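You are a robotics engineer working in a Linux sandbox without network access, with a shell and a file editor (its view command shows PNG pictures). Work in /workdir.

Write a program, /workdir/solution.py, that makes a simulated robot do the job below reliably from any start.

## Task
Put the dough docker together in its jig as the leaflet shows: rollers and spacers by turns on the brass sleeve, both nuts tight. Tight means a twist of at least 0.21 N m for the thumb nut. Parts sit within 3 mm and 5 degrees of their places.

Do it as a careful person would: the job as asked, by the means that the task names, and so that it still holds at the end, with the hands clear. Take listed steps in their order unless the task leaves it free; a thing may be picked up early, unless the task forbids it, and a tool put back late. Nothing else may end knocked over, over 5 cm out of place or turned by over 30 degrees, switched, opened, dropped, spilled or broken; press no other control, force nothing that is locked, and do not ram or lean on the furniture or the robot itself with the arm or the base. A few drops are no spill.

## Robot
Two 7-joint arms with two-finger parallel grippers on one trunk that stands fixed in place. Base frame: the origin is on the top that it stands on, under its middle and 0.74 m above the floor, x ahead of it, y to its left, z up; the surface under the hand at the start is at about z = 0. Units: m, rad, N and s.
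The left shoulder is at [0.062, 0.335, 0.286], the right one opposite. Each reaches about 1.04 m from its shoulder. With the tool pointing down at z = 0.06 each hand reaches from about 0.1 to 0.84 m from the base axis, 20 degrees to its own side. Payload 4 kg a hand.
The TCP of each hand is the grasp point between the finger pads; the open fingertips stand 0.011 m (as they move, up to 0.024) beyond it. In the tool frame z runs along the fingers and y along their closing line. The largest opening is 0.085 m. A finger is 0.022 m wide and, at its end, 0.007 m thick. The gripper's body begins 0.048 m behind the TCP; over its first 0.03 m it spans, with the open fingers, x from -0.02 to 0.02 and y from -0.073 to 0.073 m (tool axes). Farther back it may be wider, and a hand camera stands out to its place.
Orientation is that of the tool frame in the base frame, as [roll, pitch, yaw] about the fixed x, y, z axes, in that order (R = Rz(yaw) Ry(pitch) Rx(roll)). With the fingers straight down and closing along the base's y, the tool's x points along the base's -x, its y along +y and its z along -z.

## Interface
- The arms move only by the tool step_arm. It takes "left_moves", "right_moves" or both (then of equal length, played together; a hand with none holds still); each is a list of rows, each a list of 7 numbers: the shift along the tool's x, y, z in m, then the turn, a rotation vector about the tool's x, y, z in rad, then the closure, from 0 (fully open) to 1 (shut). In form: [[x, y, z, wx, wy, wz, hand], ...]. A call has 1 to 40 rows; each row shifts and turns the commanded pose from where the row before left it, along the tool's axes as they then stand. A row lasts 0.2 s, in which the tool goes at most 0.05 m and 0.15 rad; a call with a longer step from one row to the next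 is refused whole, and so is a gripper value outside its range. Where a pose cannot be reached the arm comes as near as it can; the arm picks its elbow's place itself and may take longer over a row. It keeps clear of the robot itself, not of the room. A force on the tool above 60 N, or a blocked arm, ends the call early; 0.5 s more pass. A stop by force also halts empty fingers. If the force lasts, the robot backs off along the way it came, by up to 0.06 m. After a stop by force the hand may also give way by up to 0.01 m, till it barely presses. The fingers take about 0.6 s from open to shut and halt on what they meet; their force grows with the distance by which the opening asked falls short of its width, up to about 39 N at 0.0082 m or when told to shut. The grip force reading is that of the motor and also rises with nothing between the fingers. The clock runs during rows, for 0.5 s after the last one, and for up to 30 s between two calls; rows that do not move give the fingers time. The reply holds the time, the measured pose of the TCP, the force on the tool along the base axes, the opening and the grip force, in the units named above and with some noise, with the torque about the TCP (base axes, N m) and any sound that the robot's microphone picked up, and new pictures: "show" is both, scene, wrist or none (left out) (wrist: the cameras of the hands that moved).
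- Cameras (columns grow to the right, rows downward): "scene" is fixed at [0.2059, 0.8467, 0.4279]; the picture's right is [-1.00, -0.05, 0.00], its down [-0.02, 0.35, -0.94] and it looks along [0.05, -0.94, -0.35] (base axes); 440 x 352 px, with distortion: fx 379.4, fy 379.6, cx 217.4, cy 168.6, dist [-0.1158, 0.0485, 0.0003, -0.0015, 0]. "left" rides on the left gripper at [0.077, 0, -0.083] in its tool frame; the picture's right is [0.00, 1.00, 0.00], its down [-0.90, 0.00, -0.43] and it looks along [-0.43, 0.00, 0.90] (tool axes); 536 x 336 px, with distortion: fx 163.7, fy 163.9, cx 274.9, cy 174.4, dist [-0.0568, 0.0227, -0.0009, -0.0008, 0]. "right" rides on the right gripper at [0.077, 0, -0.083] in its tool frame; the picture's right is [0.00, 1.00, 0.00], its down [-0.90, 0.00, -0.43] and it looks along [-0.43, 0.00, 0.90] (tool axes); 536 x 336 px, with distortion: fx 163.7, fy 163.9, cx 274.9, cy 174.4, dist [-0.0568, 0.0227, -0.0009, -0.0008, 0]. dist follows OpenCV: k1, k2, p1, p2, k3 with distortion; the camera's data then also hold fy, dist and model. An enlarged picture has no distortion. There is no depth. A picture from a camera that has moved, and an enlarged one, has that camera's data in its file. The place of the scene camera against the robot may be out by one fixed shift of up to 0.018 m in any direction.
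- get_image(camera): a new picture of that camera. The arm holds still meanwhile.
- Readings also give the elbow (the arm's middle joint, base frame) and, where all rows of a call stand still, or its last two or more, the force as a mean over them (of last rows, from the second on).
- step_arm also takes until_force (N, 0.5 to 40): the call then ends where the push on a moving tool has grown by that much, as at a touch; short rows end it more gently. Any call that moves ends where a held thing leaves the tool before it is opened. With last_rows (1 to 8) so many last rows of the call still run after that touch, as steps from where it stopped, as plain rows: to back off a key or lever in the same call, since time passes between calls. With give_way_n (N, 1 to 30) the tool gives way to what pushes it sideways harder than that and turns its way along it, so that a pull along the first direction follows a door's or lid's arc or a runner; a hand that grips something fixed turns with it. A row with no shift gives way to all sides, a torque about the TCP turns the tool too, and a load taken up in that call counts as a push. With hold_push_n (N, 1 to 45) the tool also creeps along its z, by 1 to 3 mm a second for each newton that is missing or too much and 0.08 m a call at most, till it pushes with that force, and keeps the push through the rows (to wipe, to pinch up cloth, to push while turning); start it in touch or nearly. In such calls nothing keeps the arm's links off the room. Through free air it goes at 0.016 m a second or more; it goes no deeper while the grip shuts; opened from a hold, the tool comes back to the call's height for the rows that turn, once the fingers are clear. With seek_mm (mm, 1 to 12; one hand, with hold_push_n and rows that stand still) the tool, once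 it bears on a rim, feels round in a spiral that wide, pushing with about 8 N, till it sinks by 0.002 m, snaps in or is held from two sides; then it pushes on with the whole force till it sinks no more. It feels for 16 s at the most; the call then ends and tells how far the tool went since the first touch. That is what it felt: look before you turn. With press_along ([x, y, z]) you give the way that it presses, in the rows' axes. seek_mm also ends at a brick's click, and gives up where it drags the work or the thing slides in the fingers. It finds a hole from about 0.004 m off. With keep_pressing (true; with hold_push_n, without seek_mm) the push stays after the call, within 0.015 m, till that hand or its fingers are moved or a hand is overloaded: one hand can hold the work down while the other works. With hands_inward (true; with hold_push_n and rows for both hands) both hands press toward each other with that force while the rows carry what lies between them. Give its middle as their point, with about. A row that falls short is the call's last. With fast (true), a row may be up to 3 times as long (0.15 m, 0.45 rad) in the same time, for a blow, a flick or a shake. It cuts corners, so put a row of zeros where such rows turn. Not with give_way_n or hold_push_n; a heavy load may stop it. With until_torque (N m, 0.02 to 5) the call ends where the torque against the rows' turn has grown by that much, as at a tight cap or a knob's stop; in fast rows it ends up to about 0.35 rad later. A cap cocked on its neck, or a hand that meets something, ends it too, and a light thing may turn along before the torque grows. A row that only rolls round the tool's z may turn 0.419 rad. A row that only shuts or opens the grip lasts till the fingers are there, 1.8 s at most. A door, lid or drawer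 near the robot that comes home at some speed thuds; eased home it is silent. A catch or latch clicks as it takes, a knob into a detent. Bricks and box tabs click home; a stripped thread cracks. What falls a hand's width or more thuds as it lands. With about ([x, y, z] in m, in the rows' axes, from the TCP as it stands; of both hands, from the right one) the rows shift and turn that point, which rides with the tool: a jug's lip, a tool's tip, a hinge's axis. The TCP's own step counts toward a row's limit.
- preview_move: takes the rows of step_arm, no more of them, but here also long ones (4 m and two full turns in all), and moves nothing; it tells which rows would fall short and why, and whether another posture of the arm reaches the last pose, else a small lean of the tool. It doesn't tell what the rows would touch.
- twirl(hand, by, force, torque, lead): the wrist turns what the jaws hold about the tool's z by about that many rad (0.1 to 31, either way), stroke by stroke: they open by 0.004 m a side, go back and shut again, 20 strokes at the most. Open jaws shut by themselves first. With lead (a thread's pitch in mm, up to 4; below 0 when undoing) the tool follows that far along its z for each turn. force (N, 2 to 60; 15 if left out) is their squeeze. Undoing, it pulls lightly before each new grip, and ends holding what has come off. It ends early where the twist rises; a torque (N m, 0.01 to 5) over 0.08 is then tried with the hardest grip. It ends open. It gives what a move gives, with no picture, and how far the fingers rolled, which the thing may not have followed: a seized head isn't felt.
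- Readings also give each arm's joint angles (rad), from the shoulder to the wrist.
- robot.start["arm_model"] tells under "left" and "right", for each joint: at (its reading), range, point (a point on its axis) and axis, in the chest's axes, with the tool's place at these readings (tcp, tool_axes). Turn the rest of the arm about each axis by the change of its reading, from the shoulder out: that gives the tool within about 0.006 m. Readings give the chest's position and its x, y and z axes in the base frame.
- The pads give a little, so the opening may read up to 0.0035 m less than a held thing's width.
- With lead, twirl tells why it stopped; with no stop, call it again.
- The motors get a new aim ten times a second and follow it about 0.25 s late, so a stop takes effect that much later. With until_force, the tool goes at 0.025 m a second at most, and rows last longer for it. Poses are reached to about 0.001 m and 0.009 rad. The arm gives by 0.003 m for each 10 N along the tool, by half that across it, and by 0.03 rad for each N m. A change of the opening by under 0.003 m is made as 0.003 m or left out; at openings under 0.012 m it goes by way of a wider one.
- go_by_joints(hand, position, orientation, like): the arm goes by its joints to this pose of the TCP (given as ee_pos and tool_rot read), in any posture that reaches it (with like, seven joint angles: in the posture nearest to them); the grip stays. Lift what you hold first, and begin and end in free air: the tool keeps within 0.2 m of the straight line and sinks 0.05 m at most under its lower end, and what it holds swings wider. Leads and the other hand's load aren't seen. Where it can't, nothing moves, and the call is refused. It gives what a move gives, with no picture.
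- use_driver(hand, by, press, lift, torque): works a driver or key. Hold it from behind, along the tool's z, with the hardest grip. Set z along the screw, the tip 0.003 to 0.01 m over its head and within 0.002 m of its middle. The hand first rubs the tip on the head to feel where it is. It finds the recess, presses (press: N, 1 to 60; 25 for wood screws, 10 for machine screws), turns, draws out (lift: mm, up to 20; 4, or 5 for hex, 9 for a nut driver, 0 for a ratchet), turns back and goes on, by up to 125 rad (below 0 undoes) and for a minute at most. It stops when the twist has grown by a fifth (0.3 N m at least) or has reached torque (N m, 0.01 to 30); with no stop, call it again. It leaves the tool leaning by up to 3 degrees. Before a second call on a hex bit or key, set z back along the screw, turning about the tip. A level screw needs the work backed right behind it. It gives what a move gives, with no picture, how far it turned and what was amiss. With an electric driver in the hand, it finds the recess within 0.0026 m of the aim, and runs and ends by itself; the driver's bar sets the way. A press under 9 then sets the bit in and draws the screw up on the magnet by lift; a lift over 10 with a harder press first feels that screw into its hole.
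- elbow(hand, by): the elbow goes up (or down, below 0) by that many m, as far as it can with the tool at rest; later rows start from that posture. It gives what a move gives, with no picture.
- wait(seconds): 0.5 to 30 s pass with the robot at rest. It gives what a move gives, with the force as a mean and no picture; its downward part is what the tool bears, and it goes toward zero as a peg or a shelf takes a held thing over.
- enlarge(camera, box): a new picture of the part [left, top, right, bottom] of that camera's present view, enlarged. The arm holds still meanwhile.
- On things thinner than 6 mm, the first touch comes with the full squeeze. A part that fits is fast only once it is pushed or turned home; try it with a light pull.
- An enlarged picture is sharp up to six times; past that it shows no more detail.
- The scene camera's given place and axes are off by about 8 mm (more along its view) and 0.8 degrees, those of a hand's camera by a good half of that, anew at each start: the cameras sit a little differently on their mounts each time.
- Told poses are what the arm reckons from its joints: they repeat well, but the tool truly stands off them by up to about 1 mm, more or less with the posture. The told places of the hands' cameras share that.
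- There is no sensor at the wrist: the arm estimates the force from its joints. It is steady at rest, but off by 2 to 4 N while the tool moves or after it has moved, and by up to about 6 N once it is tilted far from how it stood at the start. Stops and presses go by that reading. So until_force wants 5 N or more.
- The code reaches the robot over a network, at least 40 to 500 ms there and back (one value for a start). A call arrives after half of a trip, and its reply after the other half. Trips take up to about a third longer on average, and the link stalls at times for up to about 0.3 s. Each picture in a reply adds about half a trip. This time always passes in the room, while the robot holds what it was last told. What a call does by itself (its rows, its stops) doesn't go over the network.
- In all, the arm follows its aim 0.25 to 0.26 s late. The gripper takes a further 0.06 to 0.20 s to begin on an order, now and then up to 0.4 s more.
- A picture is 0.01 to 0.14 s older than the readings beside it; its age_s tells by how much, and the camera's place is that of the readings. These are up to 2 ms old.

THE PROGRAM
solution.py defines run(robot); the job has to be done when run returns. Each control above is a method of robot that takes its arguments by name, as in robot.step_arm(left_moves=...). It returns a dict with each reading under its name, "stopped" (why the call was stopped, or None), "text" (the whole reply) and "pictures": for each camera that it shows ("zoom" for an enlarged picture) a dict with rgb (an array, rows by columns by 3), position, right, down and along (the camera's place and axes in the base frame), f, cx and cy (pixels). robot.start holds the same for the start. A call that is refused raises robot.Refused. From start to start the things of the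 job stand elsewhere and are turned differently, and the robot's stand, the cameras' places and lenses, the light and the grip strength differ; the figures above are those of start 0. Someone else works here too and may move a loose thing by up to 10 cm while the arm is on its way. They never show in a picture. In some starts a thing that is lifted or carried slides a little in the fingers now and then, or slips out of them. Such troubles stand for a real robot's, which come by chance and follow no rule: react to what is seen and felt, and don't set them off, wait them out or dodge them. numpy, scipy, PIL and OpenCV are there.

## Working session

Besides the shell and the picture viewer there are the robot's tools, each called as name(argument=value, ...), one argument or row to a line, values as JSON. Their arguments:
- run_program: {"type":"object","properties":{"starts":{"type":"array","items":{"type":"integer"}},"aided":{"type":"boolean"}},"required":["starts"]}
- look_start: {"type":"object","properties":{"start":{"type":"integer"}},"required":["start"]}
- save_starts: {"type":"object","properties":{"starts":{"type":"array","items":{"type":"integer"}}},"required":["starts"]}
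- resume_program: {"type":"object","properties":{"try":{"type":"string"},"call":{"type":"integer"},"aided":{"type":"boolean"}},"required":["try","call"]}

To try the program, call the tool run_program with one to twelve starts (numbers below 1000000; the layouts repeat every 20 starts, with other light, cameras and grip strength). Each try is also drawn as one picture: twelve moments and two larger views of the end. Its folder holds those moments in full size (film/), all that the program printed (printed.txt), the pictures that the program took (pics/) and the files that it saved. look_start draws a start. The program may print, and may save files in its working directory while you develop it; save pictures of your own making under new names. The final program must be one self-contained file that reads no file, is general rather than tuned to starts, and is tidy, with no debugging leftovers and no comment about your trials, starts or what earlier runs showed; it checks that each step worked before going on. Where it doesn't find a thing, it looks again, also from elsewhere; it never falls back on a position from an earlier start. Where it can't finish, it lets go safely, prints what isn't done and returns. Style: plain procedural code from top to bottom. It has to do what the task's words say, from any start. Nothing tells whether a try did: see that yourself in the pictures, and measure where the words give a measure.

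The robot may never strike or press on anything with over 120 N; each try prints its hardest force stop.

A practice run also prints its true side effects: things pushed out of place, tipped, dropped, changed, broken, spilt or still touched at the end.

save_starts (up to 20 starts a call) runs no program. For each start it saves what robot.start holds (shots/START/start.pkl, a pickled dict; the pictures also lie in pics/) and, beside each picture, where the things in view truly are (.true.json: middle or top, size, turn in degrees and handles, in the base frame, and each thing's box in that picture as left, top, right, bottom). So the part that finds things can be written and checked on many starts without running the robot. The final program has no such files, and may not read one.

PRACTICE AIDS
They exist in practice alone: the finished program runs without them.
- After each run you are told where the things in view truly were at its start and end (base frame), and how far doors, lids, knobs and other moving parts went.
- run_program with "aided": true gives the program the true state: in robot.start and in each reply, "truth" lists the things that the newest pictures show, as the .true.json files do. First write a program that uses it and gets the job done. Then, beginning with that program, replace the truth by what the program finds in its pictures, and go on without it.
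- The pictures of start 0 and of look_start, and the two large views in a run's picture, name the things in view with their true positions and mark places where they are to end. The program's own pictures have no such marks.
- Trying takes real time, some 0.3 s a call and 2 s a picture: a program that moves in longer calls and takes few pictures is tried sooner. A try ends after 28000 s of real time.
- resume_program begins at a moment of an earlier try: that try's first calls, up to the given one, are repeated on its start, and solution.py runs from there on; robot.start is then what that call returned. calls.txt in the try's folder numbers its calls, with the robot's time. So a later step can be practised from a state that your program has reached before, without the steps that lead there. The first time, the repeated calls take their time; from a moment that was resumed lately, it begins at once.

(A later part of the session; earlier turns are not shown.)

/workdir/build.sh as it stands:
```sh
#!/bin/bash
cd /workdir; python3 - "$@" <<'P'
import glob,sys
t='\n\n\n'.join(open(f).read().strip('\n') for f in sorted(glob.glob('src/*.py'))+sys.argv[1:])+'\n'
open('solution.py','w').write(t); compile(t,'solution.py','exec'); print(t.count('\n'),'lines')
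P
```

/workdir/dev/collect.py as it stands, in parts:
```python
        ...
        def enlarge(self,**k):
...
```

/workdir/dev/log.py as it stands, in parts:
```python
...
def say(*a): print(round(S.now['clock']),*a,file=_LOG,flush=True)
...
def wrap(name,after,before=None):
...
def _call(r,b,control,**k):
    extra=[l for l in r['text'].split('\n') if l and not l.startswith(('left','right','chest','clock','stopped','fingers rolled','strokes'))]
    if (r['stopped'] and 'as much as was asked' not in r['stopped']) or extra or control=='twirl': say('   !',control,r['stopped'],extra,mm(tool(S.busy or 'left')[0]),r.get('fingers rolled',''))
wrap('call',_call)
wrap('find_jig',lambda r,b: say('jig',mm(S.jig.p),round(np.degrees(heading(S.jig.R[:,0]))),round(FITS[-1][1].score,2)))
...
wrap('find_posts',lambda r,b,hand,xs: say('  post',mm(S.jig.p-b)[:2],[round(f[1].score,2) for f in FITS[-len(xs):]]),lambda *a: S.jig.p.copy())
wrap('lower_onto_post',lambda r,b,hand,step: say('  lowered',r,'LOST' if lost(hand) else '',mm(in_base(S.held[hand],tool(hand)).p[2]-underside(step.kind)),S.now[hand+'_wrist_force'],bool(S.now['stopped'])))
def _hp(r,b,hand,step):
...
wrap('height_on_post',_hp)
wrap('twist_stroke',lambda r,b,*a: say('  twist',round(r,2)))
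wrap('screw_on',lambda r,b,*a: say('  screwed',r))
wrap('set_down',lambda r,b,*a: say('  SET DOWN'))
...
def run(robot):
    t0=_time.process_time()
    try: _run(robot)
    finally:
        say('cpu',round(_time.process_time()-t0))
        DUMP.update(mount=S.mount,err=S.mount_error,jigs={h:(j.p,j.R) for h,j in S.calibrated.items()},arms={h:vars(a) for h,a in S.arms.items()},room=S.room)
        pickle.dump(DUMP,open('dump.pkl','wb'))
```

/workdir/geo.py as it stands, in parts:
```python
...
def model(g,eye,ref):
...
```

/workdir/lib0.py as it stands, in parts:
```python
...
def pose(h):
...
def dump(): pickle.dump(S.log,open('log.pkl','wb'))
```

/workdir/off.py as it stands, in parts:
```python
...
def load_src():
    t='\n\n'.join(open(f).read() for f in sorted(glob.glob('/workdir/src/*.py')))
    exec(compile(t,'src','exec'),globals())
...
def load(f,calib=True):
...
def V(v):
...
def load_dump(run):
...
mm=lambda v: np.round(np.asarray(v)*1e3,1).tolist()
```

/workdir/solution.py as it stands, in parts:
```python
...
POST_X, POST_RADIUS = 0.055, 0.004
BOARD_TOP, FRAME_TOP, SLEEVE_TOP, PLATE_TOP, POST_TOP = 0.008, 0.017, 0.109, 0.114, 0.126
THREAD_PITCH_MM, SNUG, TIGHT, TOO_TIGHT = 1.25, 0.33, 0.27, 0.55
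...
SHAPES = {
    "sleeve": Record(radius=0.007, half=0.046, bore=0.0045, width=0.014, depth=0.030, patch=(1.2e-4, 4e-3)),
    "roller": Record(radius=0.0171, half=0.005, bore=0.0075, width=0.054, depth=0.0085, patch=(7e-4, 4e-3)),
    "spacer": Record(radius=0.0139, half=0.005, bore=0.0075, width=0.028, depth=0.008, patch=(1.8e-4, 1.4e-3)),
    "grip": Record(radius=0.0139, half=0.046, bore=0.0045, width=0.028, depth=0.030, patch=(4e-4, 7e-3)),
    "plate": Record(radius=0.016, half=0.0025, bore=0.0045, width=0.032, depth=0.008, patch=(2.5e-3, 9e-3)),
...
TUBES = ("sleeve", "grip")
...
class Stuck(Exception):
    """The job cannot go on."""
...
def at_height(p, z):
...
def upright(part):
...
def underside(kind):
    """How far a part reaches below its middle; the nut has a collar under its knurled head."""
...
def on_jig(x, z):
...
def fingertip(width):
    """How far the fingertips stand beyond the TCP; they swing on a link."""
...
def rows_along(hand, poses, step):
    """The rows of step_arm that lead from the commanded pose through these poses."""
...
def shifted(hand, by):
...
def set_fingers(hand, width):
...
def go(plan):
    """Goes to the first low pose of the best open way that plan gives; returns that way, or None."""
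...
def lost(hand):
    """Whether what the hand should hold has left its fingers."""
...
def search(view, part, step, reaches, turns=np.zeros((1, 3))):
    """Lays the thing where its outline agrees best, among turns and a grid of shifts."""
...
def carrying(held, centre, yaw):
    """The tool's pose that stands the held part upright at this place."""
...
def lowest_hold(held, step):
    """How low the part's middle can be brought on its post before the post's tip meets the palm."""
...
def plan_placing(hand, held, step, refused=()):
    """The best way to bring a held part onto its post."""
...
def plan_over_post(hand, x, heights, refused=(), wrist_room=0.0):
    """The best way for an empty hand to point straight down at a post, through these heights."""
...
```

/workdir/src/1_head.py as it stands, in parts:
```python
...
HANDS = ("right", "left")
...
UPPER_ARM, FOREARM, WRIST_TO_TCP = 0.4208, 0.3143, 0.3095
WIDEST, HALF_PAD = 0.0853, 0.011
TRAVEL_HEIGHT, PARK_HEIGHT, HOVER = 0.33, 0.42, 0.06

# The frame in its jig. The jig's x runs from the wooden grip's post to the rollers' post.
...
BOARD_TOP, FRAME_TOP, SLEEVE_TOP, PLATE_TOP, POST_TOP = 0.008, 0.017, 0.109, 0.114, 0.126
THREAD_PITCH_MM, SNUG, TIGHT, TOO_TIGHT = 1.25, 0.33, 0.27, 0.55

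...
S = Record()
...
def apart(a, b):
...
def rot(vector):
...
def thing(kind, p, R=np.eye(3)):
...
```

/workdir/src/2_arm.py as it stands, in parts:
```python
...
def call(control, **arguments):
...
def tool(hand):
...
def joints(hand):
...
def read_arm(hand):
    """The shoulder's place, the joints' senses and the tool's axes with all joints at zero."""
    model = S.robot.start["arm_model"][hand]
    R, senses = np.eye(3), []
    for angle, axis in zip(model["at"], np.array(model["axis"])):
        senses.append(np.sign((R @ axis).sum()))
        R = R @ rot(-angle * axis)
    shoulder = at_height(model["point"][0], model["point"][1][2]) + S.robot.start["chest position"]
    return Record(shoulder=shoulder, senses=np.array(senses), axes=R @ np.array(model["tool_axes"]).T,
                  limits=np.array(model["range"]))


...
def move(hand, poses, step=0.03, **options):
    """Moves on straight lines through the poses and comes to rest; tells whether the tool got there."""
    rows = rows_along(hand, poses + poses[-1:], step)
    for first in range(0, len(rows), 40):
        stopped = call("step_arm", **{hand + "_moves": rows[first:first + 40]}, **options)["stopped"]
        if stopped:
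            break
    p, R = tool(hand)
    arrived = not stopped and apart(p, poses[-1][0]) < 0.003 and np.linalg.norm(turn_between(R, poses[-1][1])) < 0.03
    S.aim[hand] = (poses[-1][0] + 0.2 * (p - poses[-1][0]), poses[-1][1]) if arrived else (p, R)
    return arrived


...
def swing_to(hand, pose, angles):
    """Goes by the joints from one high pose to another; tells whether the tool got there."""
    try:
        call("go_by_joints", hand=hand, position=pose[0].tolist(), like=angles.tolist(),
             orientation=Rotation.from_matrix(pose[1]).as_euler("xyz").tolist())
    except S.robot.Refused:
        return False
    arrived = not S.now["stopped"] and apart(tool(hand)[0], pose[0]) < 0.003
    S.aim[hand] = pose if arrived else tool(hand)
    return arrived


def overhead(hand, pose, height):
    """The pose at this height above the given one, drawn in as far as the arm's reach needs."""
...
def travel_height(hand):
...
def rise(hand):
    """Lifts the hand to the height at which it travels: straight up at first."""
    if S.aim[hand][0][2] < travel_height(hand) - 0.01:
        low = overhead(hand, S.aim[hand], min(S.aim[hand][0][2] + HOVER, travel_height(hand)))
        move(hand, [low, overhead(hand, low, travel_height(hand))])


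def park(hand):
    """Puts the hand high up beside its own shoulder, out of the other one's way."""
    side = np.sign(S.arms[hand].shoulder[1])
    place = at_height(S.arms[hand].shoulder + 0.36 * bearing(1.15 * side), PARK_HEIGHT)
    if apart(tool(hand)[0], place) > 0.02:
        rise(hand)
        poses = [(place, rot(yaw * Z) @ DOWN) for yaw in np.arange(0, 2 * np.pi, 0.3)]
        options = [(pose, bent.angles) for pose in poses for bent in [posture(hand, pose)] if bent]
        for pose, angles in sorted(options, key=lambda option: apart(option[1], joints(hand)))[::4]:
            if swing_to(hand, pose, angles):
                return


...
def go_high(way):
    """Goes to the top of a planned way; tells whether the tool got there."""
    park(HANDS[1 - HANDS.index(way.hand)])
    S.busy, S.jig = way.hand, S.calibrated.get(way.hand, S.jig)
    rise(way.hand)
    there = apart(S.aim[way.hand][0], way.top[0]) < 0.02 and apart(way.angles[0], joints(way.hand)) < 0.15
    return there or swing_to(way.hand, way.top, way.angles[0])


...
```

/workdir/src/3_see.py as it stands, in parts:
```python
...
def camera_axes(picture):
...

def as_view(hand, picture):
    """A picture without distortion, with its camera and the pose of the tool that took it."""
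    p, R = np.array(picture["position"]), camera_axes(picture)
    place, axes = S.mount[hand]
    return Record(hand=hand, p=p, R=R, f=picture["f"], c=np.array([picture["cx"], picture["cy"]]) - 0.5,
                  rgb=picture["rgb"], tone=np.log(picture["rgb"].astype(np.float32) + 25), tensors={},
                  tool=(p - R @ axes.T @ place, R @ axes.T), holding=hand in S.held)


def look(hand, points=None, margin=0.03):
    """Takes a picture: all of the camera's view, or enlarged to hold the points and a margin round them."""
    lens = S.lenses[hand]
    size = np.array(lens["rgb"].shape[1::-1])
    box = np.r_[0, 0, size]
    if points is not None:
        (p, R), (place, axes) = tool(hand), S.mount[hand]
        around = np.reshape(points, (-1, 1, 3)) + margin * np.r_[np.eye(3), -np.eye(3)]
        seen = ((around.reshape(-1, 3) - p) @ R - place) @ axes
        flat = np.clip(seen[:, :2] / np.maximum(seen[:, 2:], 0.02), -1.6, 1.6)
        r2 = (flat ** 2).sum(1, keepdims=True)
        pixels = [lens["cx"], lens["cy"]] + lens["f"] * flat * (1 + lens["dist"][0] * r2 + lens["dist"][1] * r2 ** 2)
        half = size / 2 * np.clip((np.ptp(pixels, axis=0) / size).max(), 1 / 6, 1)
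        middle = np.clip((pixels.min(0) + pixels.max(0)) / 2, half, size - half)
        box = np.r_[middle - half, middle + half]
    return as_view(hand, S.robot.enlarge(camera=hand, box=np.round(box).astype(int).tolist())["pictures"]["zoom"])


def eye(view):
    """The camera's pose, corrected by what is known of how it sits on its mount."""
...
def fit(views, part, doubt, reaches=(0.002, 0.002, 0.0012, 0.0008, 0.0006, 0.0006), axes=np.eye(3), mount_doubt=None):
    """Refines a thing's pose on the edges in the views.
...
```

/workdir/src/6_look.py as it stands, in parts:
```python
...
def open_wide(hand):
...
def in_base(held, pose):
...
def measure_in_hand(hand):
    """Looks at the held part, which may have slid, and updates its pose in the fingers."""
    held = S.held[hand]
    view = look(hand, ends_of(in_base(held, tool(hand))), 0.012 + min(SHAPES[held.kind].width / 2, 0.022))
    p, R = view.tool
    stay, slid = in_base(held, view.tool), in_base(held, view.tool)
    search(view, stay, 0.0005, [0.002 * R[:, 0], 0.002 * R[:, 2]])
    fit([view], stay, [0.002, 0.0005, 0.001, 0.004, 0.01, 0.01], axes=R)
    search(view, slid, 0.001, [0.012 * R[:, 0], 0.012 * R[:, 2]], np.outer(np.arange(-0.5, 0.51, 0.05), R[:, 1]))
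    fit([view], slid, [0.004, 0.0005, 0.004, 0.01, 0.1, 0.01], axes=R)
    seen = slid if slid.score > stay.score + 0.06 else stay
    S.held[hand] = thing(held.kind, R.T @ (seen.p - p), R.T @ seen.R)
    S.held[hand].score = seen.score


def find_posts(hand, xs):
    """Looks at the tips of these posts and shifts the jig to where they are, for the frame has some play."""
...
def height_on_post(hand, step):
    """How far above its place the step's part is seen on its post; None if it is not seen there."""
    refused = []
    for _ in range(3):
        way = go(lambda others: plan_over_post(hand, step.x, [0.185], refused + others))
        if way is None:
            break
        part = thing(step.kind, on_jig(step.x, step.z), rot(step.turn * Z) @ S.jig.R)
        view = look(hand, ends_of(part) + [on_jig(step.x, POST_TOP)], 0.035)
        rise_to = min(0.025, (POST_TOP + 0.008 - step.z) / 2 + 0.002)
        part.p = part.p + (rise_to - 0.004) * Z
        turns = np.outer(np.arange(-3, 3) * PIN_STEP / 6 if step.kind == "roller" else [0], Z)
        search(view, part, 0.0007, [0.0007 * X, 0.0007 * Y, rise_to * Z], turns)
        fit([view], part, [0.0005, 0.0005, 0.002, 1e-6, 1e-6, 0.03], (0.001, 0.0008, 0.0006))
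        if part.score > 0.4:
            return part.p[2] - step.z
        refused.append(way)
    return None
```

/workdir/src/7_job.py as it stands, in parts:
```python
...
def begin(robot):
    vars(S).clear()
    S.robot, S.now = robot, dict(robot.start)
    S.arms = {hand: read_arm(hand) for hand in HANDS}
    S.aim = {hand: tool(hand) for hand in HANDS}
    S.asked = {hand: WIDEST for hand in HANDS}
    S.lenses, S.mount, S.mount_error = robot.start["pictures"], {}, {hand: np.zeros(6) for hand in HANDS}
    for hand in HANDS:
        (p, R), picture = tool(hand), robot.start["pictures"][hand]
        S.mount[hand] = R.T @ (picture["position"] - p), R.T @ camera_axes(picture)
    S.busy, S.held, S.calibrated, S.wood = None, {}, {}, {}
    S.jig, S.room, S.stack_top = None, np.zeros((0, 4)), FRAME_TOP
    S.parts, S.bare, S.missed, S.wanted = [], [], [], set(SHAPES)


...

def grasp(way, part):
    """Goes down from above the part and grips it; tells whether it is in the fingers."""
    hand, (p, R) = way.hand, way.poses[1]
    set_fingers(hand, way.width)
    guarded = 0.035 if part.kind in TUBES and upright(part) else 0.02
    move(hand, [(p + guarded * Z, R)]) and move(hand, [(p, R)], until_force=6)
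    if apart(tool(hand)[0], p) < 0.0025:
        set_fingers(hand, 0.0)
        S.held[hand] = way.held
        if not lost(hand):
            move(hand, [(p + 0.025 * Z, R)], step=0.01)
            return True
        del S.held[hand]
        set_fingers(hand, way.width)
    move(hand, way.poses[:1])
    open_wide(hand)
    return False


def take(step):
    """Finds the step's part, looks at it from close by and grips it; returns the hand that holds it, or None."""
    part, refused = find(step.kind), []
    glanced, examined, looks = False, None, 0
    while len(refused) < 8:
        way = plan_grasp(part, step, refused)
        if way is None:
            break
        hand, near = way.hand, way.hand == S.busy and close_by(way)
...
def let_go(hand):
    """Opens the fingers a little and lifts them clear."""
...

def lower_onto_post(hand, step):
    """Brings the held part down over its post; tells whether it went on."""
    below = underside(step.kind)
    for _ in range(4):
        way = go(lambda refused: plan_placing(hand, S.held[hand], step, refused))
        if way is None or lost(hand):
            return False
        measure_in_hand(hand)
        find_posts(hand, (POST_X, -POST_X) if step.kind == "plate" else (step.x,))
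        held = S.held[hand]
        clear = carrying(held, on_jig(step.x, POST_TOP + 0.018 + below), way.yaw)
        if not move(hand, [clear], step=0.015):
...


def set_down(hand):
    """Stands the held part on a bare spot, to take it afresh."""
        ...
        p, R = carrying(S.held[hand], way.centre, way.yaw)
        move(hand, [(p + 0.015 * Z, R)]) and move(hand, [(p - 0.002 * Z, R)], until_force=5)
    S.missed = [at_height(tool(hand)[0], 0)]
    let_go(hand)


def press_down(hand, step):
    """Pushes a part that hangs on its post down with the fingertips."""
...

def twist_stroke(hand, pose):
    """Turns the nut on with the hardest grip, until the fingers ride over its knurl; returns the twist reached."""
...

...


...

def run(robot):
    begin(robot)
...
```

View /workdir/a.png

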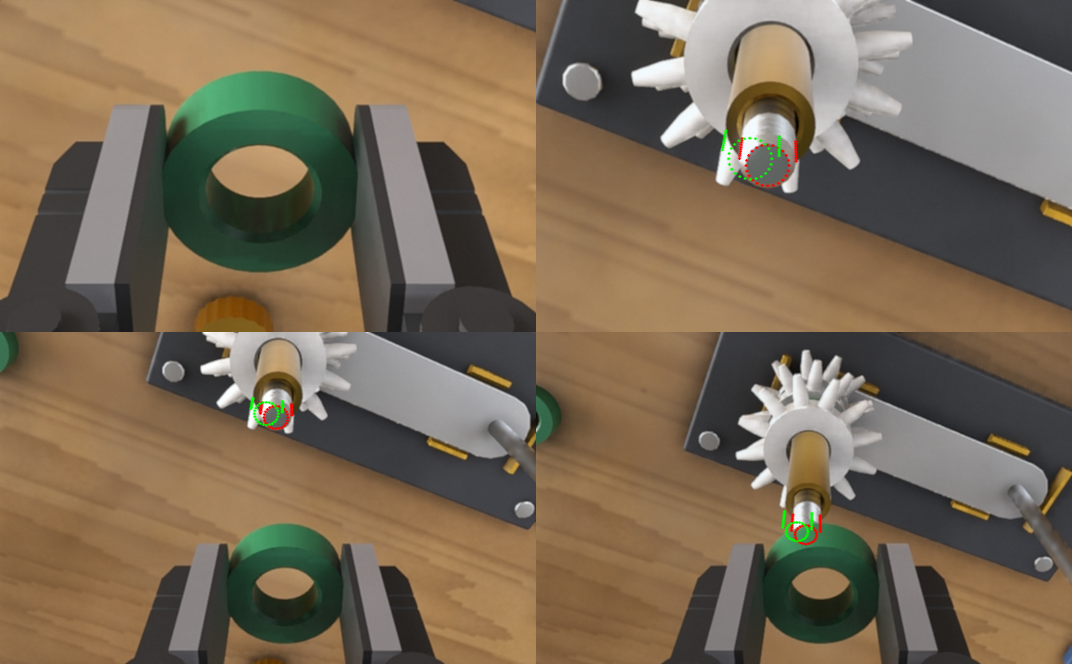

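```bash
cd /workdir; cat > t1.py <<'E'
from off import *
import json
from PIL import Image
d=load_dump('016_start41'); S.jig=S.calibrated['left']
np.set_printoptions(precision=4,suppress=True)
for h in HANDS: print(h,S.mount[h][0],'\n',S.mount[h][1],S.mount_error[h])
for f in sorted(glob.glob('runs/020_start41/pics/*zoom*.png'))[:4]:
    j=json.load(open(f[:-4]+'.json')); print(j); j['rgb']=np.array(Image.open(f).convert('RGB')); v=as_view('left',j)
    print(j['rgb'].shape,mm(v.tool[0]),Rotation.from_matrix(v.tool[1]).as_euler('xyz'))
E
python3 t1.py
```

```text
right [ 0.0767  0.0003 -0.0816] 
 [[ 0.0009 -0.9024 -0.431 ]
 [ 1.      0.0012 -0.0003]
 [ 0.0008 -0.431   0.9024]] [ 0.0024 -0.0022 -0.0043 -0.0061  0.0083 -0.0018]
left [ 0.0766 -0.0022 -0.0834] 
 [[ 0.0004 -0.9028 -0.43  ]
 [ 1.      0.0004  0.0001]
 [ 0.0001 -0.43    0.9028]] [-0.0001 -0.0006  0.0002 -0.0019 -0.0009 -0.0001]
{'position': [0.4023, -0.0423, 0.254], 'right': [0.3806, -0.9248, -0.0019], 'down': [-0.8337, -0.344, 0.4322], 'along': [-0.4003, -0.1629, -0.9018], 'f': 893.2, 'cx': 258.9, 'cy': -3.5, 'age_s': 0.022}
(332, 536, 3) [332.0, -73.4, 170.8] [-3.1398  0.0024  0.39  ]
{'position': [0.4023, -0.0422, 0.254], 'right': [0.3806, -0.9248, -0.002], 'down': [-0.8336, -0.344, 0.4322], 'along': [-0.4003, -0.1628, -0.9018], 'f': 963.6, 'cx': 246.0, 'cy': 275.0, 'age_s': 0.039}
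(332, 536, 3) [332.0, -73.3, 170.8] [-3.1397  0.0024  0.39  ]
{'position': [0.4022, -0.0423, 0.254], 'right': [0.3806, -0.9248, -0.002], 'down': [-0.8336, -0.344, 0.4322], 'along': [-0.4004, -0.1628, -0.9018], 'f': 534.5, 'cx': 284.2, 'cy': 146.7, 'age_s': 0.015}
(332, 536, 3) [331.9, -73.4, 170.8] [-3.1397  0.0024  0.39  ]
{'position': [0.4336, -0.0302, 0.2524], 'right': [0.3812, -0.9244, 0.0066], 'down': [-0.8342, -0.3409, 0.4334], 'along': [-0.3984, -0.1708, -0.9012], 'f': 534.5, 'cx': 284.2, 'cy': 146.7, 'age_s': 0.044}
(332, 536, 3) [363.5, -62.0, 169.3] [3.1348 0.0038 0.3907]
```

```bash
cd /workdir
cat > t1.py <<'E'
import pickle,numpy as np,glob
from scipy.spatial.transform import Rotation as Ro
np.set_printoptions(precision=1,suppress=True,linewidth=150)
o={h:[] for h in('left','right')}
for n in range(40):
    s=pickle.load(open(f'shots/{n}/start.pkl','rb'))
    for h in o:
        p=np.array(s[h+'_ee_pos']); R=Ro.from_euler('xyz',s[h+'_tool_rot']).as_matrix(); c=s['pictures'][h]
        C=np.c_[c['right'],c['down'],c['along']]; A=R.T@C
        o[h].append(np.r_[R.T@(np.array(c['position'])-p)*1e3,Ro.from_matrix(A@np.array([[0,-.9028,-.43],[1,0,0],[0,-.43,.9028]]).T).as_rotvec()*1e3])
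for h in o: a=np.array(o[h]); print(h,a.mean(0),a.std(0)); print(a[:6])
import os
for f in glob.glob('runs/*/*.pkl'): print(f,os.path.getsize(f)//1000,end='; ')
d=pickle.load(open('runs/005_start1/log.pkl','rb')); print(type(d),len(d)); print([ (type(x),list(x)[:30] if isinstance(x,dict) else len(x)) for x in list(d)[:2]])
E
python3 t1.py
```

```text
left [ 76.7  -0.2 -83.2  -0.1  -0.5   0.4] [1.1 1.1 0.1 0.8 0.8 1.2]
[[ 77.6   1.2 -83.   -0.3  -1.8   1.3]
 [ 75.5  -0.1 -83.4   1.4  -0.1   2.3]
 [ 74.8   0.3 -83.2  -0.7  -1.7   0.2]
 [ 75.1  -0.5 -83.3  -0.4  -1.3  -0.2]
 [ 75.5   0.9 -83.1  -0.2   0.5  -0.1]
 [ 78.1  -1.4 -82.8   1.4  -0.1   0.8]]
right [ 76.8   0.  -81.7  -0.1  -0.6   0.2] [0.5 0.3 1.  0.9 1.1 1.1]
[[ 76.6  -0.8 -82.2  -1.2  -0.4   0.3]
 [ 77.3   0.1 -82.    0.9  -0.4   0.5]
 [ 77.4   0.1 -81.7  -1.7  -2.5  -0.2]
 [ 77.2   0.1 -81.7  -0.5  -0.8  -0.3]
 [ 77.2  -0.  -81.6   0.9  -1.4  -0.8]
 [ 76.1   0.1 -81.9   1.9   1.1   1. ]]
runs/015_start55/survey.pkl 7512; runs/015_start53/survey.pkl 7513; runs/005_start1/log.pkl 11758; runs/014_start54/survey.pkl 7513; runs/015_start46/survey.pkl 7513; runs/015_start47/survey.pkl 7514; runs/006_start0/log.pkl 2138; runs/015_start45/survey.pkl 7513; runs/015_start44/survey.pkl 6439; runs/016_start41/dump.pkl 67884; runs/015_start50/survey.pkl 7513; runs/015_start57/survey.pkl 7513; runs/015_start43/survey.pkl 7513; <class 'list'> 22
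[(<class 'dict'>, ['position', 'right', 'down', 'along', 'f', 'cx', 'cy', 'age_s', 'rgb', 'tag', 'hand', 'p', 'R', 'box', 'w', 'q']), (<class 'dict'>, ['position', 'right', 'down', 'along', 'f', 'cx', 'cy', 'age_s', 'rgb', 'tag', 'hand', 'p', 'R', 'box', 'w', 'q'])]
```

```bash
cd /workdir; cat > t1.py <<'E'
import pickle,numpy as np,glob
from scipy.spatial.transform import Rotation as Ro
np.set_printoptions(precision=1,suppress=True,linewidth=150)
for f in('runs/005_start1/log.pkl','runs/006_start0/log.pkl'):
  d=pickle.load(open(f,'rb')); last=None
  for c in d:
    if not isinstance(c,dict) or 'p' not in c: continue
    p,R=np.array(c['p']),np.array(c['R']); C=np.c_[c['right'],c['down'],c['along']]; A=R.T@C
    if last is not None and np.allclose(p,last): continue
    last=p
    print(c['hand'],p*1e3,Ro.from_matrix(R).as_euler('xyz',degrees=True),'off base',(np.array(c['position'])-R@[.0767,0,-.0832]-p)*1e3,Ro.from_matrix(A@np.array([[0,-.9028,-.43],[1,0,0],[0,-.43,.9028]]).T).as_rotvec()*1e3)
E
python3 t1.py
```

```text
right [ 359.9 -108.4  190. ] [180.   0. 180.] off base [-0.7  0.  -1.3] [ 0.8 -0.7  1.4]
right [ 360.3 -110.3  210.1] [179.9   0.1 179.9] off base [-0.8  0.1 -1.4] [1.2 0.3 0.7]
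right [ 360.5 -109.7  210.3] [ 180.     0.1 -134. ] off base [-0.7  0.5 -1.3] [0.9 1.1 3.5]
right [ 359.5 -109.9  209.3] [179.6   0.  -89.9] off base [-0.4  0.4 -0.8] [0.8 1.5 2.1]
right [ 357.2 -109.8  209.4] [180.   -0.1 -70.7] off base [-0.5 -0.1 -1.3] [0.3 0.7 0.5]
right [ 356.  -109.2  209.3] [-179.7   -0.2  -70.4] off base [ 0.  -0.3 -1.1] [-0.9  1.6 -0.4]
right [ 360.3 -110.8  209.9] [179.9  -0.5 -90. ] off base [-0.2 -0.4 -1.3] [-0.7 -1.8 -0.3]
right [ 360.  -109.3  209.8] [179.8   0.2 179.9] off base [-0.4 -0.1 -1. ] [ 0.1  0.  -0.6]
right [ 359.8 -110.   210. ] [179.8   0.  134.2] off base [-0.5  0.1 -1.4] [ 0.5 -1.2 -0.3]
right [ 359.8 -109.5  210. ] [-179.7    0.    99.9] off base [-0.2  0.4 -1.3] [ 0.  -0.7  0.1]
right [ 359.9 -111.   299.7] [ 179.9    0.3 -179.7] off base [-0.5  0.3 -1.2] [ 0.1 -1.   2.5]
right [ 439.6 -110.7  198.9] [-180.    -0.3  179.9] off base [-0.8  0.2 -1.4] [-0.7 -2.4  0.8]
right [ 359.6 -179.7  200.8] [179.9   0.1 179.8] off base [-0.9  0.6 -1.4] [-0.8 -0.5  0.3]
right [359.8 -39.3 200.2] [179.9   0.1 179.9] off base [-0.4  0.4 -1.5] [-0.  -0.8  1.7]
right [ 300.2 -110.6  180.6] [179.9   0.1 179.8] off base [-0.3  0.1 -1.1] [1.2 1.8 1. ]
right [ 360.5 -109.4  209.3] [-180.   -29.  -179.6] off base [-0.6  0.2 -1. ] [ 0.  -1.   1.8]
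right [ 360.1 -110.1  209.6] [-179.9   23.2  179.9] off base [-1.   0.1 -0.4] [ 2.9 -0.4 -0.7]
right [ 436.6 -165.9  169.9] [179.9  -0.3 180. ] off base [-0.6  1.6 -0.9] [3.9 0.9 3.7]
right [ 380.1 -164.4  160.7] [-179.8    0.5 -179.9] off base [-0.4  0.3 -1.4] [-0.9  2.5  1.4]
right [520.2 -19.7 199.2] [-179.5   16.7 -180. ] off base [-0.6 -0.1 -1.3] [-1.  -4.8  1.7]
right [300.5 -99.6 320. ] [ 179.9    0.  -179.8] off base [-0.5 -0.8 -1.2] [-0.3 -2.2  1.9]
right [199.7   0.2 320. ] [-180.     0.1 -179.8] off base [-0.1 -0.6 -0.9] [-2.5  0.1  1.8]
right [ 300.3 -100.1  320. ] [-179.8    0.1  -36.9] off base [ 0.1 -0.2 -1.4] [1.3 1.8 0.8]
right [249.9 200.1 319.9] [-179.9   -0.1 -122.8] off base [-0.1 -0.5 -1.3] [ 0.9 -1.6  3.1]
```

```bash
cd /workdir; python3 - <<'E'
def sub(f,a,b):
    p='/workdir/src/'+f; t=open(p).read(); assert t.count(a)==1,(f,a,t.count(a)); open(p,'w').write(t.replace(a,b))
sub('1_head.py',"WIDEST, HALF_PAD = 0.0853, 0.011\n","WIDEST, HALF_PAD = 0.0853, 0.011\nCAMERA_SEAT = np.array([0.0767, 0.0, -0.0832])\n")
sub('1_head.py',"THREAD_PITCH_MM, SNUG, TIGHT, TOO_TIGHT = 1.25, 0.33, 0.27, 0.55","\n# The nuts need 0.21 N m; more is asked of the wrist, whose reading of the twist is rough.\nTHREAD_PITCH_MM, SNUG, TIGHT = 1.25, 0.33, 0.42")
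sub('2_arm.py',"""                  limits=np.array(model["range"]))""","""                  limits=np.array(model["range"]), roll=np.sign(np.dot(model["axis"][6], model["tool_axes"][2])))""")
sub('2_arm.py','''    """Goes by the joints from one high pose to another; tells whether the tool got there."""
    try:
''','''    """Lifts the hand and goes by the joints to a high pose; tells whether the tool got there."""
    if not rise(hand):
        return False
    try:
''')
sub('2_arm.py','''    """Lifts the hand to the height at which it travels: straight up at first."""
    if S.aim[hand][0][2] < travel_height(hand) - 0.01:
        low = overhead(hand, S.aim[hand], min(S.aim[hand][0][2] + HOVER, travel_height(hand)))
        move(hand, [low, overhead(hand, low, travel_height(hand))])
''','''    """Lifts the hand, straight up at first, to the height at which it travels; tells whether it is up there."""
    height = travel_height(hand)
    for attempt in range(4):
        if tool(hand)[0][2] > height - 0.015:
            break
        p, R = S.aim[hand]
        if attempt:
            unwind = -0.15 * joints(hand)[6] * S.arms[hand].roll
            move(hand, [(p, R @ rot(unwind * Z))])
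        low = overhead(hand, S.aim[hand], min(p[2] + HOVER, height))
        move(hand, [low, overhead(hand, low, height)])
    return tool(hand)[0][2] > height - 0.015
''')
sub('2_arm.py','''    if apart(tool(hand)[0], place) > 0.02:
        rise(hand)
''','''    if apart(tool(hand)[0], place) > 0.02 and rise(hand):
''')
sub('2_arm.py','''    rise(way.hand)
    there =''','''    if not rise(way.hand):
        return False
    there =''')
sub('2_arm.py','''    """Lifts the hand and goes by the joints to a high pose; tells whether the tool got there."""
    if not rise(hand):
        return False
''','''    """Goes by the joints from one high pose to another; tells whether the tool got there."""
''')
sub('3_see.py','''    """A picture without distortion, with its camera and the pose of the tool that took it."""
    p, R = np.array(picture["position"]), camera_axes(picture)
    place, axes = S.mount[hand]
    return Record(hand=hand, p=p, R=R, f=picture["f"], c=np.array([picture["cx"], picture["cy"]]) - 0.5,
                  rgb=picture["rgb"], tone=np.log(picture["rgb"].astype(np.float32) + 25), tensors={},
                  tool=(p - R @ axes.T @ place, R @ axes.T), holding=hand in S.held)
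''','''    """A picture without distortion, with its camera and the pose of the tool that took it."""
    S.skew[hand] += 0.3 * (camera_skew(hand, picture) - S.skew[hand])
    p, R = picture["position"] - S.skew[hand], camera_axes(picture)
    tool_axes = R @ S.mount[hand].T
    return Record(hand=hand, p=p, R=R, f=picture["f"], c=np.array([picture["cx"], picture["cy"]]) - 0.5,
                  rgb=picture["rgb"], tone=np.log(picture["rgb"].astype(np.float32) + 25), tensors={},
                  tool=(p - tool_axes @ CAMERA_SEAT, tool_axes), holding=hand in S.held)
''')
sub('3_see.py','''def as_view(hand, picture):''','''def camera_skew(hand, picture):
    """How far the told place of a camera lies from where the told pose of its tool puts it."""
    return picture["position"] - camera_axes(picture) @ S.mount[hand].T @ CAMERA_SEAT - tool(hand)[0]


def as_view(hand, picture):''')
sub('3_see.py','''        (p, R), (place, axes) = tool(hand), S.mount[hand]
''','''        p, R = tool(hand)
''')
sub('3_see.py','''@ R - place) @ axes''','''@ R - CAMERA_SEAT) @ S.mount[hand]''')
sub('3_see.py','''S.robot.enlarge(camera=hand, box''','''call("enlarge", camera=hand, box''')
sub('7_job.py','''    S.lenses, S.mount, S.mount_error = robot.start["pictures"], {}, {hand: np.zeros(6) for hand in HANDS}
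    for hand in HANDS:
        (p, R), picture = tool(hand), robot.start["pictures"][hand]
        S.mount[hand] = R.T @ (picture["position"] - p), R.T @ camera_axes(picture)
''','''    S.lenses = robot.start["pictures"]
    S.mount = {hand: tool(hand)[1].T @ camera_axes(S.lenses[hand]) for hand in HANDS}
    S.mount_error = {hand: np.zeros(6) for hand in HANDS}
    S.skew = {hand: camera_skew(hand, S.lenses[hand]) for hand in HANDS}
''')
E
cat > t1.py <<'E'
from off import *
d=load_dump('016_start41')
for views,kind,b,p,R in d['examine']:
    if kind in('roller','spacer','nut','plate','sleeve','grip'):
        vs=[V(v) for v in views]; out=[]
        for v in vs:
            t=thing(kind,p,R); fit([v],t,[.01,.01,.01,1e-6,1e-6,.05],(0.001,0.0008,.0006,.0006,.0006)); dist=apart(p,eye(v)[0]); out.append((mm(t.p[2]-p[2]),round(100*(apart(t.p,eye(v)[0])/dist-1),2)))
        t=thing(kind,p,R); fit(vs,t,[.01,.01,.01,1e-6,1e-6,.05],(0.001,0.0008,.0006,.0006,.0006))
        print(kind,vs[0].hand,mm(p),out,'both',mm(t.p[2]-p[2]))
E
python3 t1.py
```

```text
sleeve right [466.2, -304.3, 51.5] [(-0.8, 0.48), (-3.3, 1.33)] both 0.0
roller right [377.4, 91.0, 5.0] [(-1.3, 0.72), (-0.6, 0.3)] both -1.9
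spacer right [273.8, -66.8, 5.0] [(-0.3, 0.17), (-0.5, 0.21)] both -0.1
roller right [488.6, 121.5, 5.0] [(-0.9, 0.56), (0.0, -0.0)] both -0.7
spacer right [262.0, -206.9, 5.0] [(-0.7, 0.4), (-0.5, 0.23)] both -0.8
roller right [217.6, 123.0, 5.0] [(-0.9, 0.52), (-0.9, 0.43)] both -1.0
spacer left [210.2, -197.6, 5.0] [(-0.2, 0.14), (-0.4, 0.16)] both -0.1
spacer left [302.7, 68.2, 5.0] [(-0.1, 0.05), (-0.1, 0.03)] both -0.2
spacer left [402.2, 46.8, 5.0] [(0.0, 0.01), (-0.1, 0.04)] both 0.6
spacer left [452.2, 46.7, 5.0] [(-0.2, 0.1), (-0.1, 0.04)] both -0.1
roller right [250.9, 247.1, 5.0] [(-1.3, 0.76), (-0.5, 0.26)] both -1.4
spacer right [199.7, -51.5, 5.0] [(-0.6, 0.34), (-0.3, 0.14)] both -0.5
spacer right [206.2, -54.1, 0.0] [(-0.1, 0.03), (0.1, -0.01)] both -0.2
spacer right [275.6, -26.5, 5.0] [(-0.7, 0.43), (-0.5, 0.2)] both -0.5
roller right [390.5, 274.0, 5.0] [(-1.3, 0.8), (-1.3, 0.58)] both -0.7
grip right [442.4, -84.0, 46.0] [(-0.7, 0.43), (-0.9, 0.36)] both -0.5
plate right [389.1, -354.1, 20.5] [(-0.5, 0.28), (-0.3, 0.16)] both -0.5
nut right [160.1, -127.7, 9.0] [(0.2, -0.18), (0.5, -0.2)] both -0.6
```

```bash
cd /workdir; python3 - <<'E'
def sub(f,a,b):
    p='/workdir/src/'+f; t=open(p).read(); assert t.count(a)==1,(f,a,t.count(a)); open(p,'w').write(t.replace(a,b))
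t=open('/workdir/src/7_job.py').read()
i=t.index('def grasp(way, part):'); j=t.index('def take(step):')
t=t[:i]+'''def feel_down(hand, pose, guarded, force):
    """Goes down to a pose, and over the last stretch stops at a touch."""
    if move(hand, [(pose[0] + guarded * Z, pose[1])]):
        move(hand, [pose], step=0.02, until_force=force)


def grasp(way, part):
    """Goes down from above the part and grips it; tells whether it is in the fingers."""
    hand, (p, R) = way.hand, way.poses[1]
    set_fingers(hand, way.width)
    feel_down(hand, (p, R), 0.035 if part.kind in TUBES and upright(part) else 0.02, 6)
    short = tool(hand)[0] - p
    if np.linalg.norm(short) < 0.003:
        set_fingers(hand, 0.0)
        S.held[hand] = thing(part.kind, way.held.p - short[2] * R[2], way.held.R)
        if not lost(hand):
            move(hand, [(p + 0.025 * Z, R)], step=0.01)
            return True
        del S.held[hand]
        set_fingers(hand, way.width)
    move(hand, way.poses[:1])
    open_wide(hand)
    return False


'''+t[j:]
i=t.index('def lower_onto_post'); j=t.index('def set_down')
t=t[:i]+'''def threaded(hand, step):
    """Whether the held part is so low that its post must be passing through it."""
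    bottom = in_base(S.held[hand], tool(hand)).p[2] - underside(step.kind)
    return bottom < {"nut": POST_TOP - 0.003, "plate": SLEEVE_TOP + 0.003}.get(step.kind, SLEEVE_TOP - 0.007)


def feel_for_bore(hand):
    """Circles the held part on the rim that it has met, until it slips over it."""
    call("step_arm", **{hand + "_moves": rows_along(hand, [S.aim[hand]] * 2, 1.0)},
         hold_push_n=8, seek_mm=4, press_along=(-tool(hand)[1][2]).tolist())
    S.aim[hand] = tool(hand)


def lower_onto_post(hand, step):
    """Brings the held part down over its post; tells whether it went on."""
    for attempt in range(4):
        way = go(lambda refused: plan_placing(hand, S.held[hand], step, refused))
        if way is None or lost(hand):
            return False
        measure_in_hand(hand)
        find_posts(hand, (POST_X, -POST_X) if step.kind == "plate" else (step.x,))
        held = S.held[hand]
        clear = carrying(held, on_jig(step.x, POST_TOP + 0.018 + underside(step.kind)), way.yaw)
        end = carrying(held, on_jig(step.x, lowest_hold(held, step) - 0.0005), way.yaw)
        if not move(hand, [clear], step=0.015) or lost(hand):
            continue
        move(hand, [end], step=0.02, until_force=8)
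        if attempt and not threaded(hand, step) and not lost(hand):
            feel_for_bore(hand)
            move(hand, [(at_height(S.aim[hand][0], end[0][2]), end[1])], step=0.02, until_force=8)
        if lost(hand):
            return False
        if threaded(hand, step):
            return True
        move(hand, [(at_height(S.aim[hand][0], clear[0][2]), clear[1])], step=0.015)
    return False


'''+t[j:]
t=t.replace('''        move(hand, [(p + 0.015 * Z, R)]) and move(hand, [(p - 0.002 * Z, R)], until_force=5)
''','''        feel_down(hand, (p - 0.002 * Z, R), 0.017, 5)
''')
i=t.index('def twist_stroke'); j=t.index('def run(robot)')
t=t[:i]+'''def turn_nut(hand, angle, torque):
    """Turns the nut on by this angle at most; tells whether the twist rose to the torque."""
    reply = call("twirl", hand=hand, by=angle, force=15, torque=torque, lead=THREAD_PITCH_MM)
    S.aim[hand] = tool(hand)
    return "rose to the torque" in (reply["stopped"] or "")


def screw_on(hand, step, above):
    """Runs the nut that sits on its post down the thread and tightens it; tells whether it is tight."""
    home = step.z + SHAPES["nut"].half - SHAPES["nut"].depth + fingertip(SHAPES["nut"].width)
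    way = go(lambda refused: plan_over_post(hand, step.x, [0.185, home + max(above, 0.0), home], refused, wrist_room=1.5))
    if way is None:
        return False
    set_fingers(hand, 0.042)
    move(hand, way.poses[1:2], until_force=6)
    for _ in range(8):
        if turn_nut(hand, 12.0, SNUG) or S.now["stopped"] or tool(hand)[0][2] < home - 0.003:
            break
    reached = [turn_nut(hand, 1.6, TIGHT) for _ in range(2)]
    tight = any(reached) or turn_nut(hand, 1.6, SNUG)
    set_fingers(hand, 0.045)
    move(hand, [shifted(hand, 0.04 * Z)])
    return tight


def put_on(step):
    """Fetches the step's part and puts it on its post; returns the hand and how far above its place the part is."""
    for _ in range(12):
        hand = take(step)
        if hand is None:
            continue
        felt = lower_onto_post(hand, step)
        if not felt and not lost(hand):
            set_down(hand)
            continue
        dropped_at = at_height(tool(hand)[0], 0)
        let_go(hand)
        above = height_on_post(hand, step)
        if above is not None:
            return hand, above
        if felt:
            return hand, 0.007
        S.missed = [dropped_at]
    raise Stuck(f"the {step.kind} could not be brought to its post")


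def do_step(step):
    """Puts the step's part on, and presses or screws it home."""
    hand, above = put_on(step)
    tight = step.kind != "nut"
    for _ in range(3):
        if tight and (above is None or above < 0.004):
            return
        if step.kind == "nut":
            tight = screw_on(hand, step, above or 0.0)
        else:
            press_down(hand, step)
        above = height_on_post(hand, step)
    if not tight or (above or 0.0) >= 0.004:
        raise Stuck(f"the {step.kind} did not go home")


'''+t[j:]
t=t.replace('''    for hand in HANDS:
        rise(hand)
''','''    for hand in HANDS:
        if hand in S.held:
            set_down(hand)
        rise(hand)
''')
open('/workdir/src/7_job.py','w').write(t)
sub('6_look.py','''part.p = part.p + (rise_to - 0.004) * Z''','''part.p = part.p + (rise_to - 0.006) * Z''')
sub('6_look.py','''rise_to = min(0.025, (POST_TOP + 0.008 - step.z) / 2 + 0.002)''','''rise_to = min(0.026, (POST_TOP + 0.008 - step.z) / 2 + 0.003)''')
sub('6_look.py','''    search(view, stay, 0.0005, [0.002 * R[:, 0], 0.002 * R[:, 2]])
    fit([view], stay, [0.002, 0.0005, 0.001, 0.004, 0.01, 0.01], axes=R)
    search(view, slid, 0.001, [0.012 * R[:, 0], 0.012 * R[:, 2]], np.outer(np.arange(-0.5, 0.51, 0.05), R[:, 1]))
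    fit([view], slid, [0.004, 0.0005, 0.004, 0.01, 0.1, 0.01], axes=R)
''','''    search(view, stay, 0.0005, [0.002 * R[:, 0], 0.0015 * R[:, 1], 0.002 * R[:, 2]])
    fit([view], stay, [0.002, 0.001, 0.001, 0.004, 0.01, 0.01], axes=R)
    search(view, slid, 0.001, [0.012 * R[:, 0], 0.012 * R[:, 2]], np.outer(np.arange(-0.5, 0.51, 0.05), R[:, 1]))
    fit([view], slid, [0.004, 0.001, 0.004, 0.01, 0.1, 0.01], axes=R)
''')
t=open('/workdir/dev/log.py').read()
t=t.replace("wrap('twist_stroke',lambda r,b,*a: say('  twist',round(r,2)))\n","""wrap('feel_for_bore',lambda r,b,hand: say('  SEEK from',mm(b),'to',mm(tool(hand)[0])),lambda hand: tool(hand)[0])
def _mv(r,b,hand,poses,**k):
    if k.get('until_force')==8: say('    down to',mm(in_base(S.held[hand],tool(hand)).p[2]-underside(S.held[hand].kind)),'off',mm(tool(hand)[0]-poses[-1][0])[:2],'skew',mm(S.skew[hand]))
    elif not r and not k.get('until_force'): say('   ! move short',mm(tool(hand)[0]),mm(poses[-1][0]),np.round(joints(hand),2).tolist())
wrap('move',_mv)
def _save(step):
    st={k:v for k,v in vars(S).items() if k not in('robot','now','lenses')}; st['lenses']={h:dict({k:S.lenses[h][k] for k in('f','cx','cy','dist')},shape=S.lenses[h]['rgb'].shape) for h in HANDS}
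    S.count=st['count']=getattr(S,'count',-1)+1; st['now']={k:v for k,v in S.now.items() if k not in('pictures','truth','arm_model')}
    pickle.dump(st,open(f"state_{S.count:02d}.pkl",'wb')); say('STEP',S.count,step.kind,'at',S.now['clock'])
wrap('do_step',lambda *a: None,_save)
""")
t=t.replace("""wrap('lower_onto_post',lambda r,b,hand,step: say('  lowered',r,'LOST' if lost(hand) else '',mm(in_base(S.held[hand],tool(hand)).p[2]-underside(step.kind)),S.now[hand+'_wrist_force'],bool(S.now['stopped'])))""","""wrap('lower_onto_post',lambda r,b,hand,step: r or say('  NOT LOWERED','LOST' if lost(hand) else '',mm(tool(hand)[0])))""")
t=t.replace("""    extra=[l for l in r['text'].split('\\n') if l and not l.startswith(('left','right','chest','clock','stopped','fingers rolled','strokes'))]
    if (r['stopped']""","""    extra=[l for l in r['text'].split('\\n') if l and not l.startswith(('left','right','chest','clock','stopped','fingers rolled','strokes','stops so far'))]
    if control!='enlarge' and ((r['stopped']""").replace("or extra or control=='twirl'): say(","XX").replace("or extra or control=='twirl': say(","or extra or control=='twirl'): say(")
t=t.replace("DUMP.update(mount=S.mount,","DUMP.update(skew=S.skew,mount=S.mount,").replace("say('cpu',round(_time.process_time()-t0))","say('END cpu',round(_time.process_time()-t0))")
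open('/workdir/dev/log.py','w').write(t)
E
grep -n "def _call" -A3 dev/log.py
cat > mkresume.py <<'E'
# python3 mkresume.py RUN STEP [extra dev files] -> builds solution.py that goes on from that step; prints the call number
import sys,pickle,base64,subprocess,zlib
run,k=sys.argv[1],int(sys.argv[2]); raw=open(f'runs/{run}/state_{k:02d}.pkl','rb').read(); st=pickle.loads(raw)
open('dev/resume.py','w').write('''import base64,zlib
_ST=pickle.loads(zlib.decompress(base64.b64decode("%s")))
def begin(robot):
    vars(S).update(_ST); S.robot=robot; S.count-=1
    for l in S.lenses.values(): l['rgb']=np.zeros(l['shape'])
def survey(): pass
_leaflet=leaflet
def leaflet(): return _leaflet()[%d:%s]
'''%(base64.b64encode(zlib.compress(raw)).decode(),k,__import__('os').environ.get('UPTO','')))
subprocess.run(['./build.sh','dev/log.py','dev/resume.py']+sys.argv[3:])
print([l for l in open(f'runs/{run}/calls.txt') if abs(float(l.split()[1])-st['now']['clock'])<0.45])
E
./build.sh dev/log.py; grep -n "S.mount\[" src/*.py
```

```text
21:def _call(r,b,control,**k):
22-    extra=[l for l in r['text'].split('\n') if l and not l.startswith(('left','right','chest','clock','stopped','fingers rolled','strokes','stops so far'))]
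23-    if control!='enlarge' and ((r['stopped'] and 'as much as was asked' not in r['stopped']) or extra or control=='twirl'): say('   !',control,r['stopped'],extra,mm(tool(S.busy or 'left')[0]),r.get('fingers rolled',''))
24-wrap('call',_call)
1440 lines
src/3_see.py:10:    return picture["position"] - camera_axes(picture) @ S.mount[hand].T @ CAMERA_SEAT - tool(hand)[0]
src/3_see.py:17:    tool_axes = R @ S.mount[hand].T
src/3_see.py:31:        seen = ((around.reshape(-1, 3) - p) @ R - CAMERA_SEAT) @ S.mount[hand]
```

```bash
cd /workdir; python3 -m pyflakes solution.py 2>&1 | head; cat > dev/short.py <<'E'
_leaflet=leaflet
def leaflet(): return _leaflet()[:3]
E
./build.sh dev/log.py dev/short.py
```

```text
python3.13: No module named pyflakes
1444 lines
```

run_program(
  starts=[64],
)

```text
start 64: the program ran to its end; ended at 289 s after 175 calls; force stops 0; side effects: none; picture: runs/021_start64/film.png
truly, at the start (base frame, m): brass sleeve middle [0.312, 0.333, 0.054], turned 48.0 degrees; wooden grip middle [0.388, 0.083, 0.046], turned 119.0 degrees; pin roller middle [0.26, -0.216, 0.005], turned 72.0 degrees; pin roller middle [0.357, -0.119, 0.005], turned 58.0 degrees; pin roller middle [-0.062, -0.076, 0.005], turned 33.0 degrees; pin roller middle [0.101, -0.044, 0.005], turned 126.0 degrees; pin roller middle [0.07, 0.091, 0.005], turned 145.0 degrees; green spacer middle [0.301, 0.051, 0.005], turned 166.0 degrees; green spacer middle [0.272, 0.009, 0.005], turned -40.0 degrees; green spacer middle [0.336, 0.112, 0.005], turned 106.0 degrees; green spacer middle [0.393, -0.006, 0.005], turned -21.0 degrees; side plate middle [0.402, 0.312, 0.021], turned 48.0 degrees; thumb nut middle [0.509, 0.146, 0.007], turned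 122.0 degrees; thumb nut middle [0.595, 0.212, 0.007], turned 95.0 degrees; ring cake leaflet middle [0.386, 0.703, 0.133], turned 45.0 degrees; almond ring middle [0.457, 0.521, 0.011], turned 45.0 degrees
truly, at the end (base frame, m): brass sleeve middle [0.209, 0.081, 0.063], turned 44.0 degrees; wooden grip middle [0.388, 0.083, 0.046], turned 119.0 degrees; pin roller middle [0.26, -0.216, 0.005], turned 72.0 degrees; pin roller middle [0.357, -0.119, 0.005], turned 58.0 degrees; pin roller middle [-0.062, -0.076, 0.005], turned 33.0 degrees; pin roller middle [0.101, -0.044, 0.005], turned 126.0 degrees; pin roller middle [0.21, 0.081, 0.022], turned -165.0 degrees; green spacer middle [0.209, 0.081, 0.032], turned 141.0 degrees; green spacer middle [0.272, 0.009, 0.005], turned -40.0 degrees; green spacer middle [0.336, 0.112, 0.005], turned 106.0 degrees; green spacer middle [0.393, -0.006, 0.005], turned -21.0 degrees; side plate middle [0.402, 0.312, 0.021], turned 48.0 degrees; thumb nut middle [0.509, 0.146, 0.007], turned 122.0 degrees; thumb nut middle [0.595, 0.212, 0.007], turned 95.0 degrees; docker frame middle [0.248, 0.12, 0.069], turned 45.0 degrees; ring cake leaflet middle [0.386, 0.703, 0.133], turned 45.0 degrees
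```

```bash
cd /workdir; cut -c1-330 runs/021_start64/log.txt
```

```text
8 jig [249.4, 121.0, 0.0] -134 0.36
54 room 490
91 calib left [247.5, 120.5, 0.1] [0.5, -1.57, -5.31, 0.01, -0.13, 0.01] 0.8
134 calib right [247.8, 119.8, 0.0] [-3.27, -0.75, 3.95, 0.37, -0.03, 0.49] 0.83
134 room 512
134 parts grip[389, 83, 46]:0.79 nut[510, 147, 11]:0.83 nut[596, 213, 10]:0.75 plate[401, 313, 21]:0.88 roller[72, 93, 9]:0.82 roller[358, -118, 8]:0.84 roller[260, -216, 9]:0.86 roller[-58, -75, 10]:0.79 sleeve[310, 333, 44]:0.86 spacer[394, -6, 7]:0.91 spacer[338, 112, 9]:0.88 spacer[303, 52, 7]:0.87 spacer[273, 9, 5]:0.89 bar
134 STEP 0 sleeve at 134.5
152 examine right sleeve True [312.3, 332.8, 54.0] moved [2.8, -0.1, 10.2] tilt 0 0.91 clutter 639
162   grasp True lean 10 cost 0.54 w 0.0133 25.8
170   in hand [-0.9, -0.1, 1.5] [0.1, 0.2, 0.1] stay/slid 0.81 0.81 w 0.0133
170   post [-0.2, 0.3] [0.68]
178     down to 16.4 off [0.1, -0.3] skew [0.0, 0.5, -1.6]
183   on post sleeve -0.6 0.69
183 STEP 1 roller at 183.3
192   noted new [('roller', [100.6, -43.0, 11.6], 0.68)] gone []
198 examine right roller True [69.8, 91.2, 5.0] moved [-0.5, 0.1, -0.9] tilt 0 0.88 clutter 12
207   grasp True lean 0 cost 0.46 w 0.0549 26.4
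217   in hand [0.1, -0.1, 1.0] [-0.0, -0.0, 0.1] stay/slid 0.78 0.77 w 0.0549
217   post [0.7, 0.3] [0.82]
223     down to 60.1 off [-0.1, -0.2] skew [-0.0, 0.1, -1.6]
231   on post roller -3.4 0.61
231 STEP 2 spacer at 231.2
242 examine right spacer True [301.4, 51.4, 5.0] moved [-0.6, 0.6, -2.2] tilt 0 0.93 clutter 155
254 examine right spacer True [301.3, 51.3, 5.0] moved [-0.1, -0.1, 0.0] tilt 0 0.91 clutter 200
264   grasp True lean 0 cost 0.23 w 0.0276 25.7
272   in hand [0.8, -0.1, -0.2] [0.0, -0.2, 0.0] stay/slid 0.82 0.81 w 0.0276
272   post [-0.5, -0.1] [0.84]
279     down to 57.0 off [0.0, -0.4] skew [0.2, 0.2, -1.6]
286   on post spacer -0.5 0.61
289 END cpu 15
```

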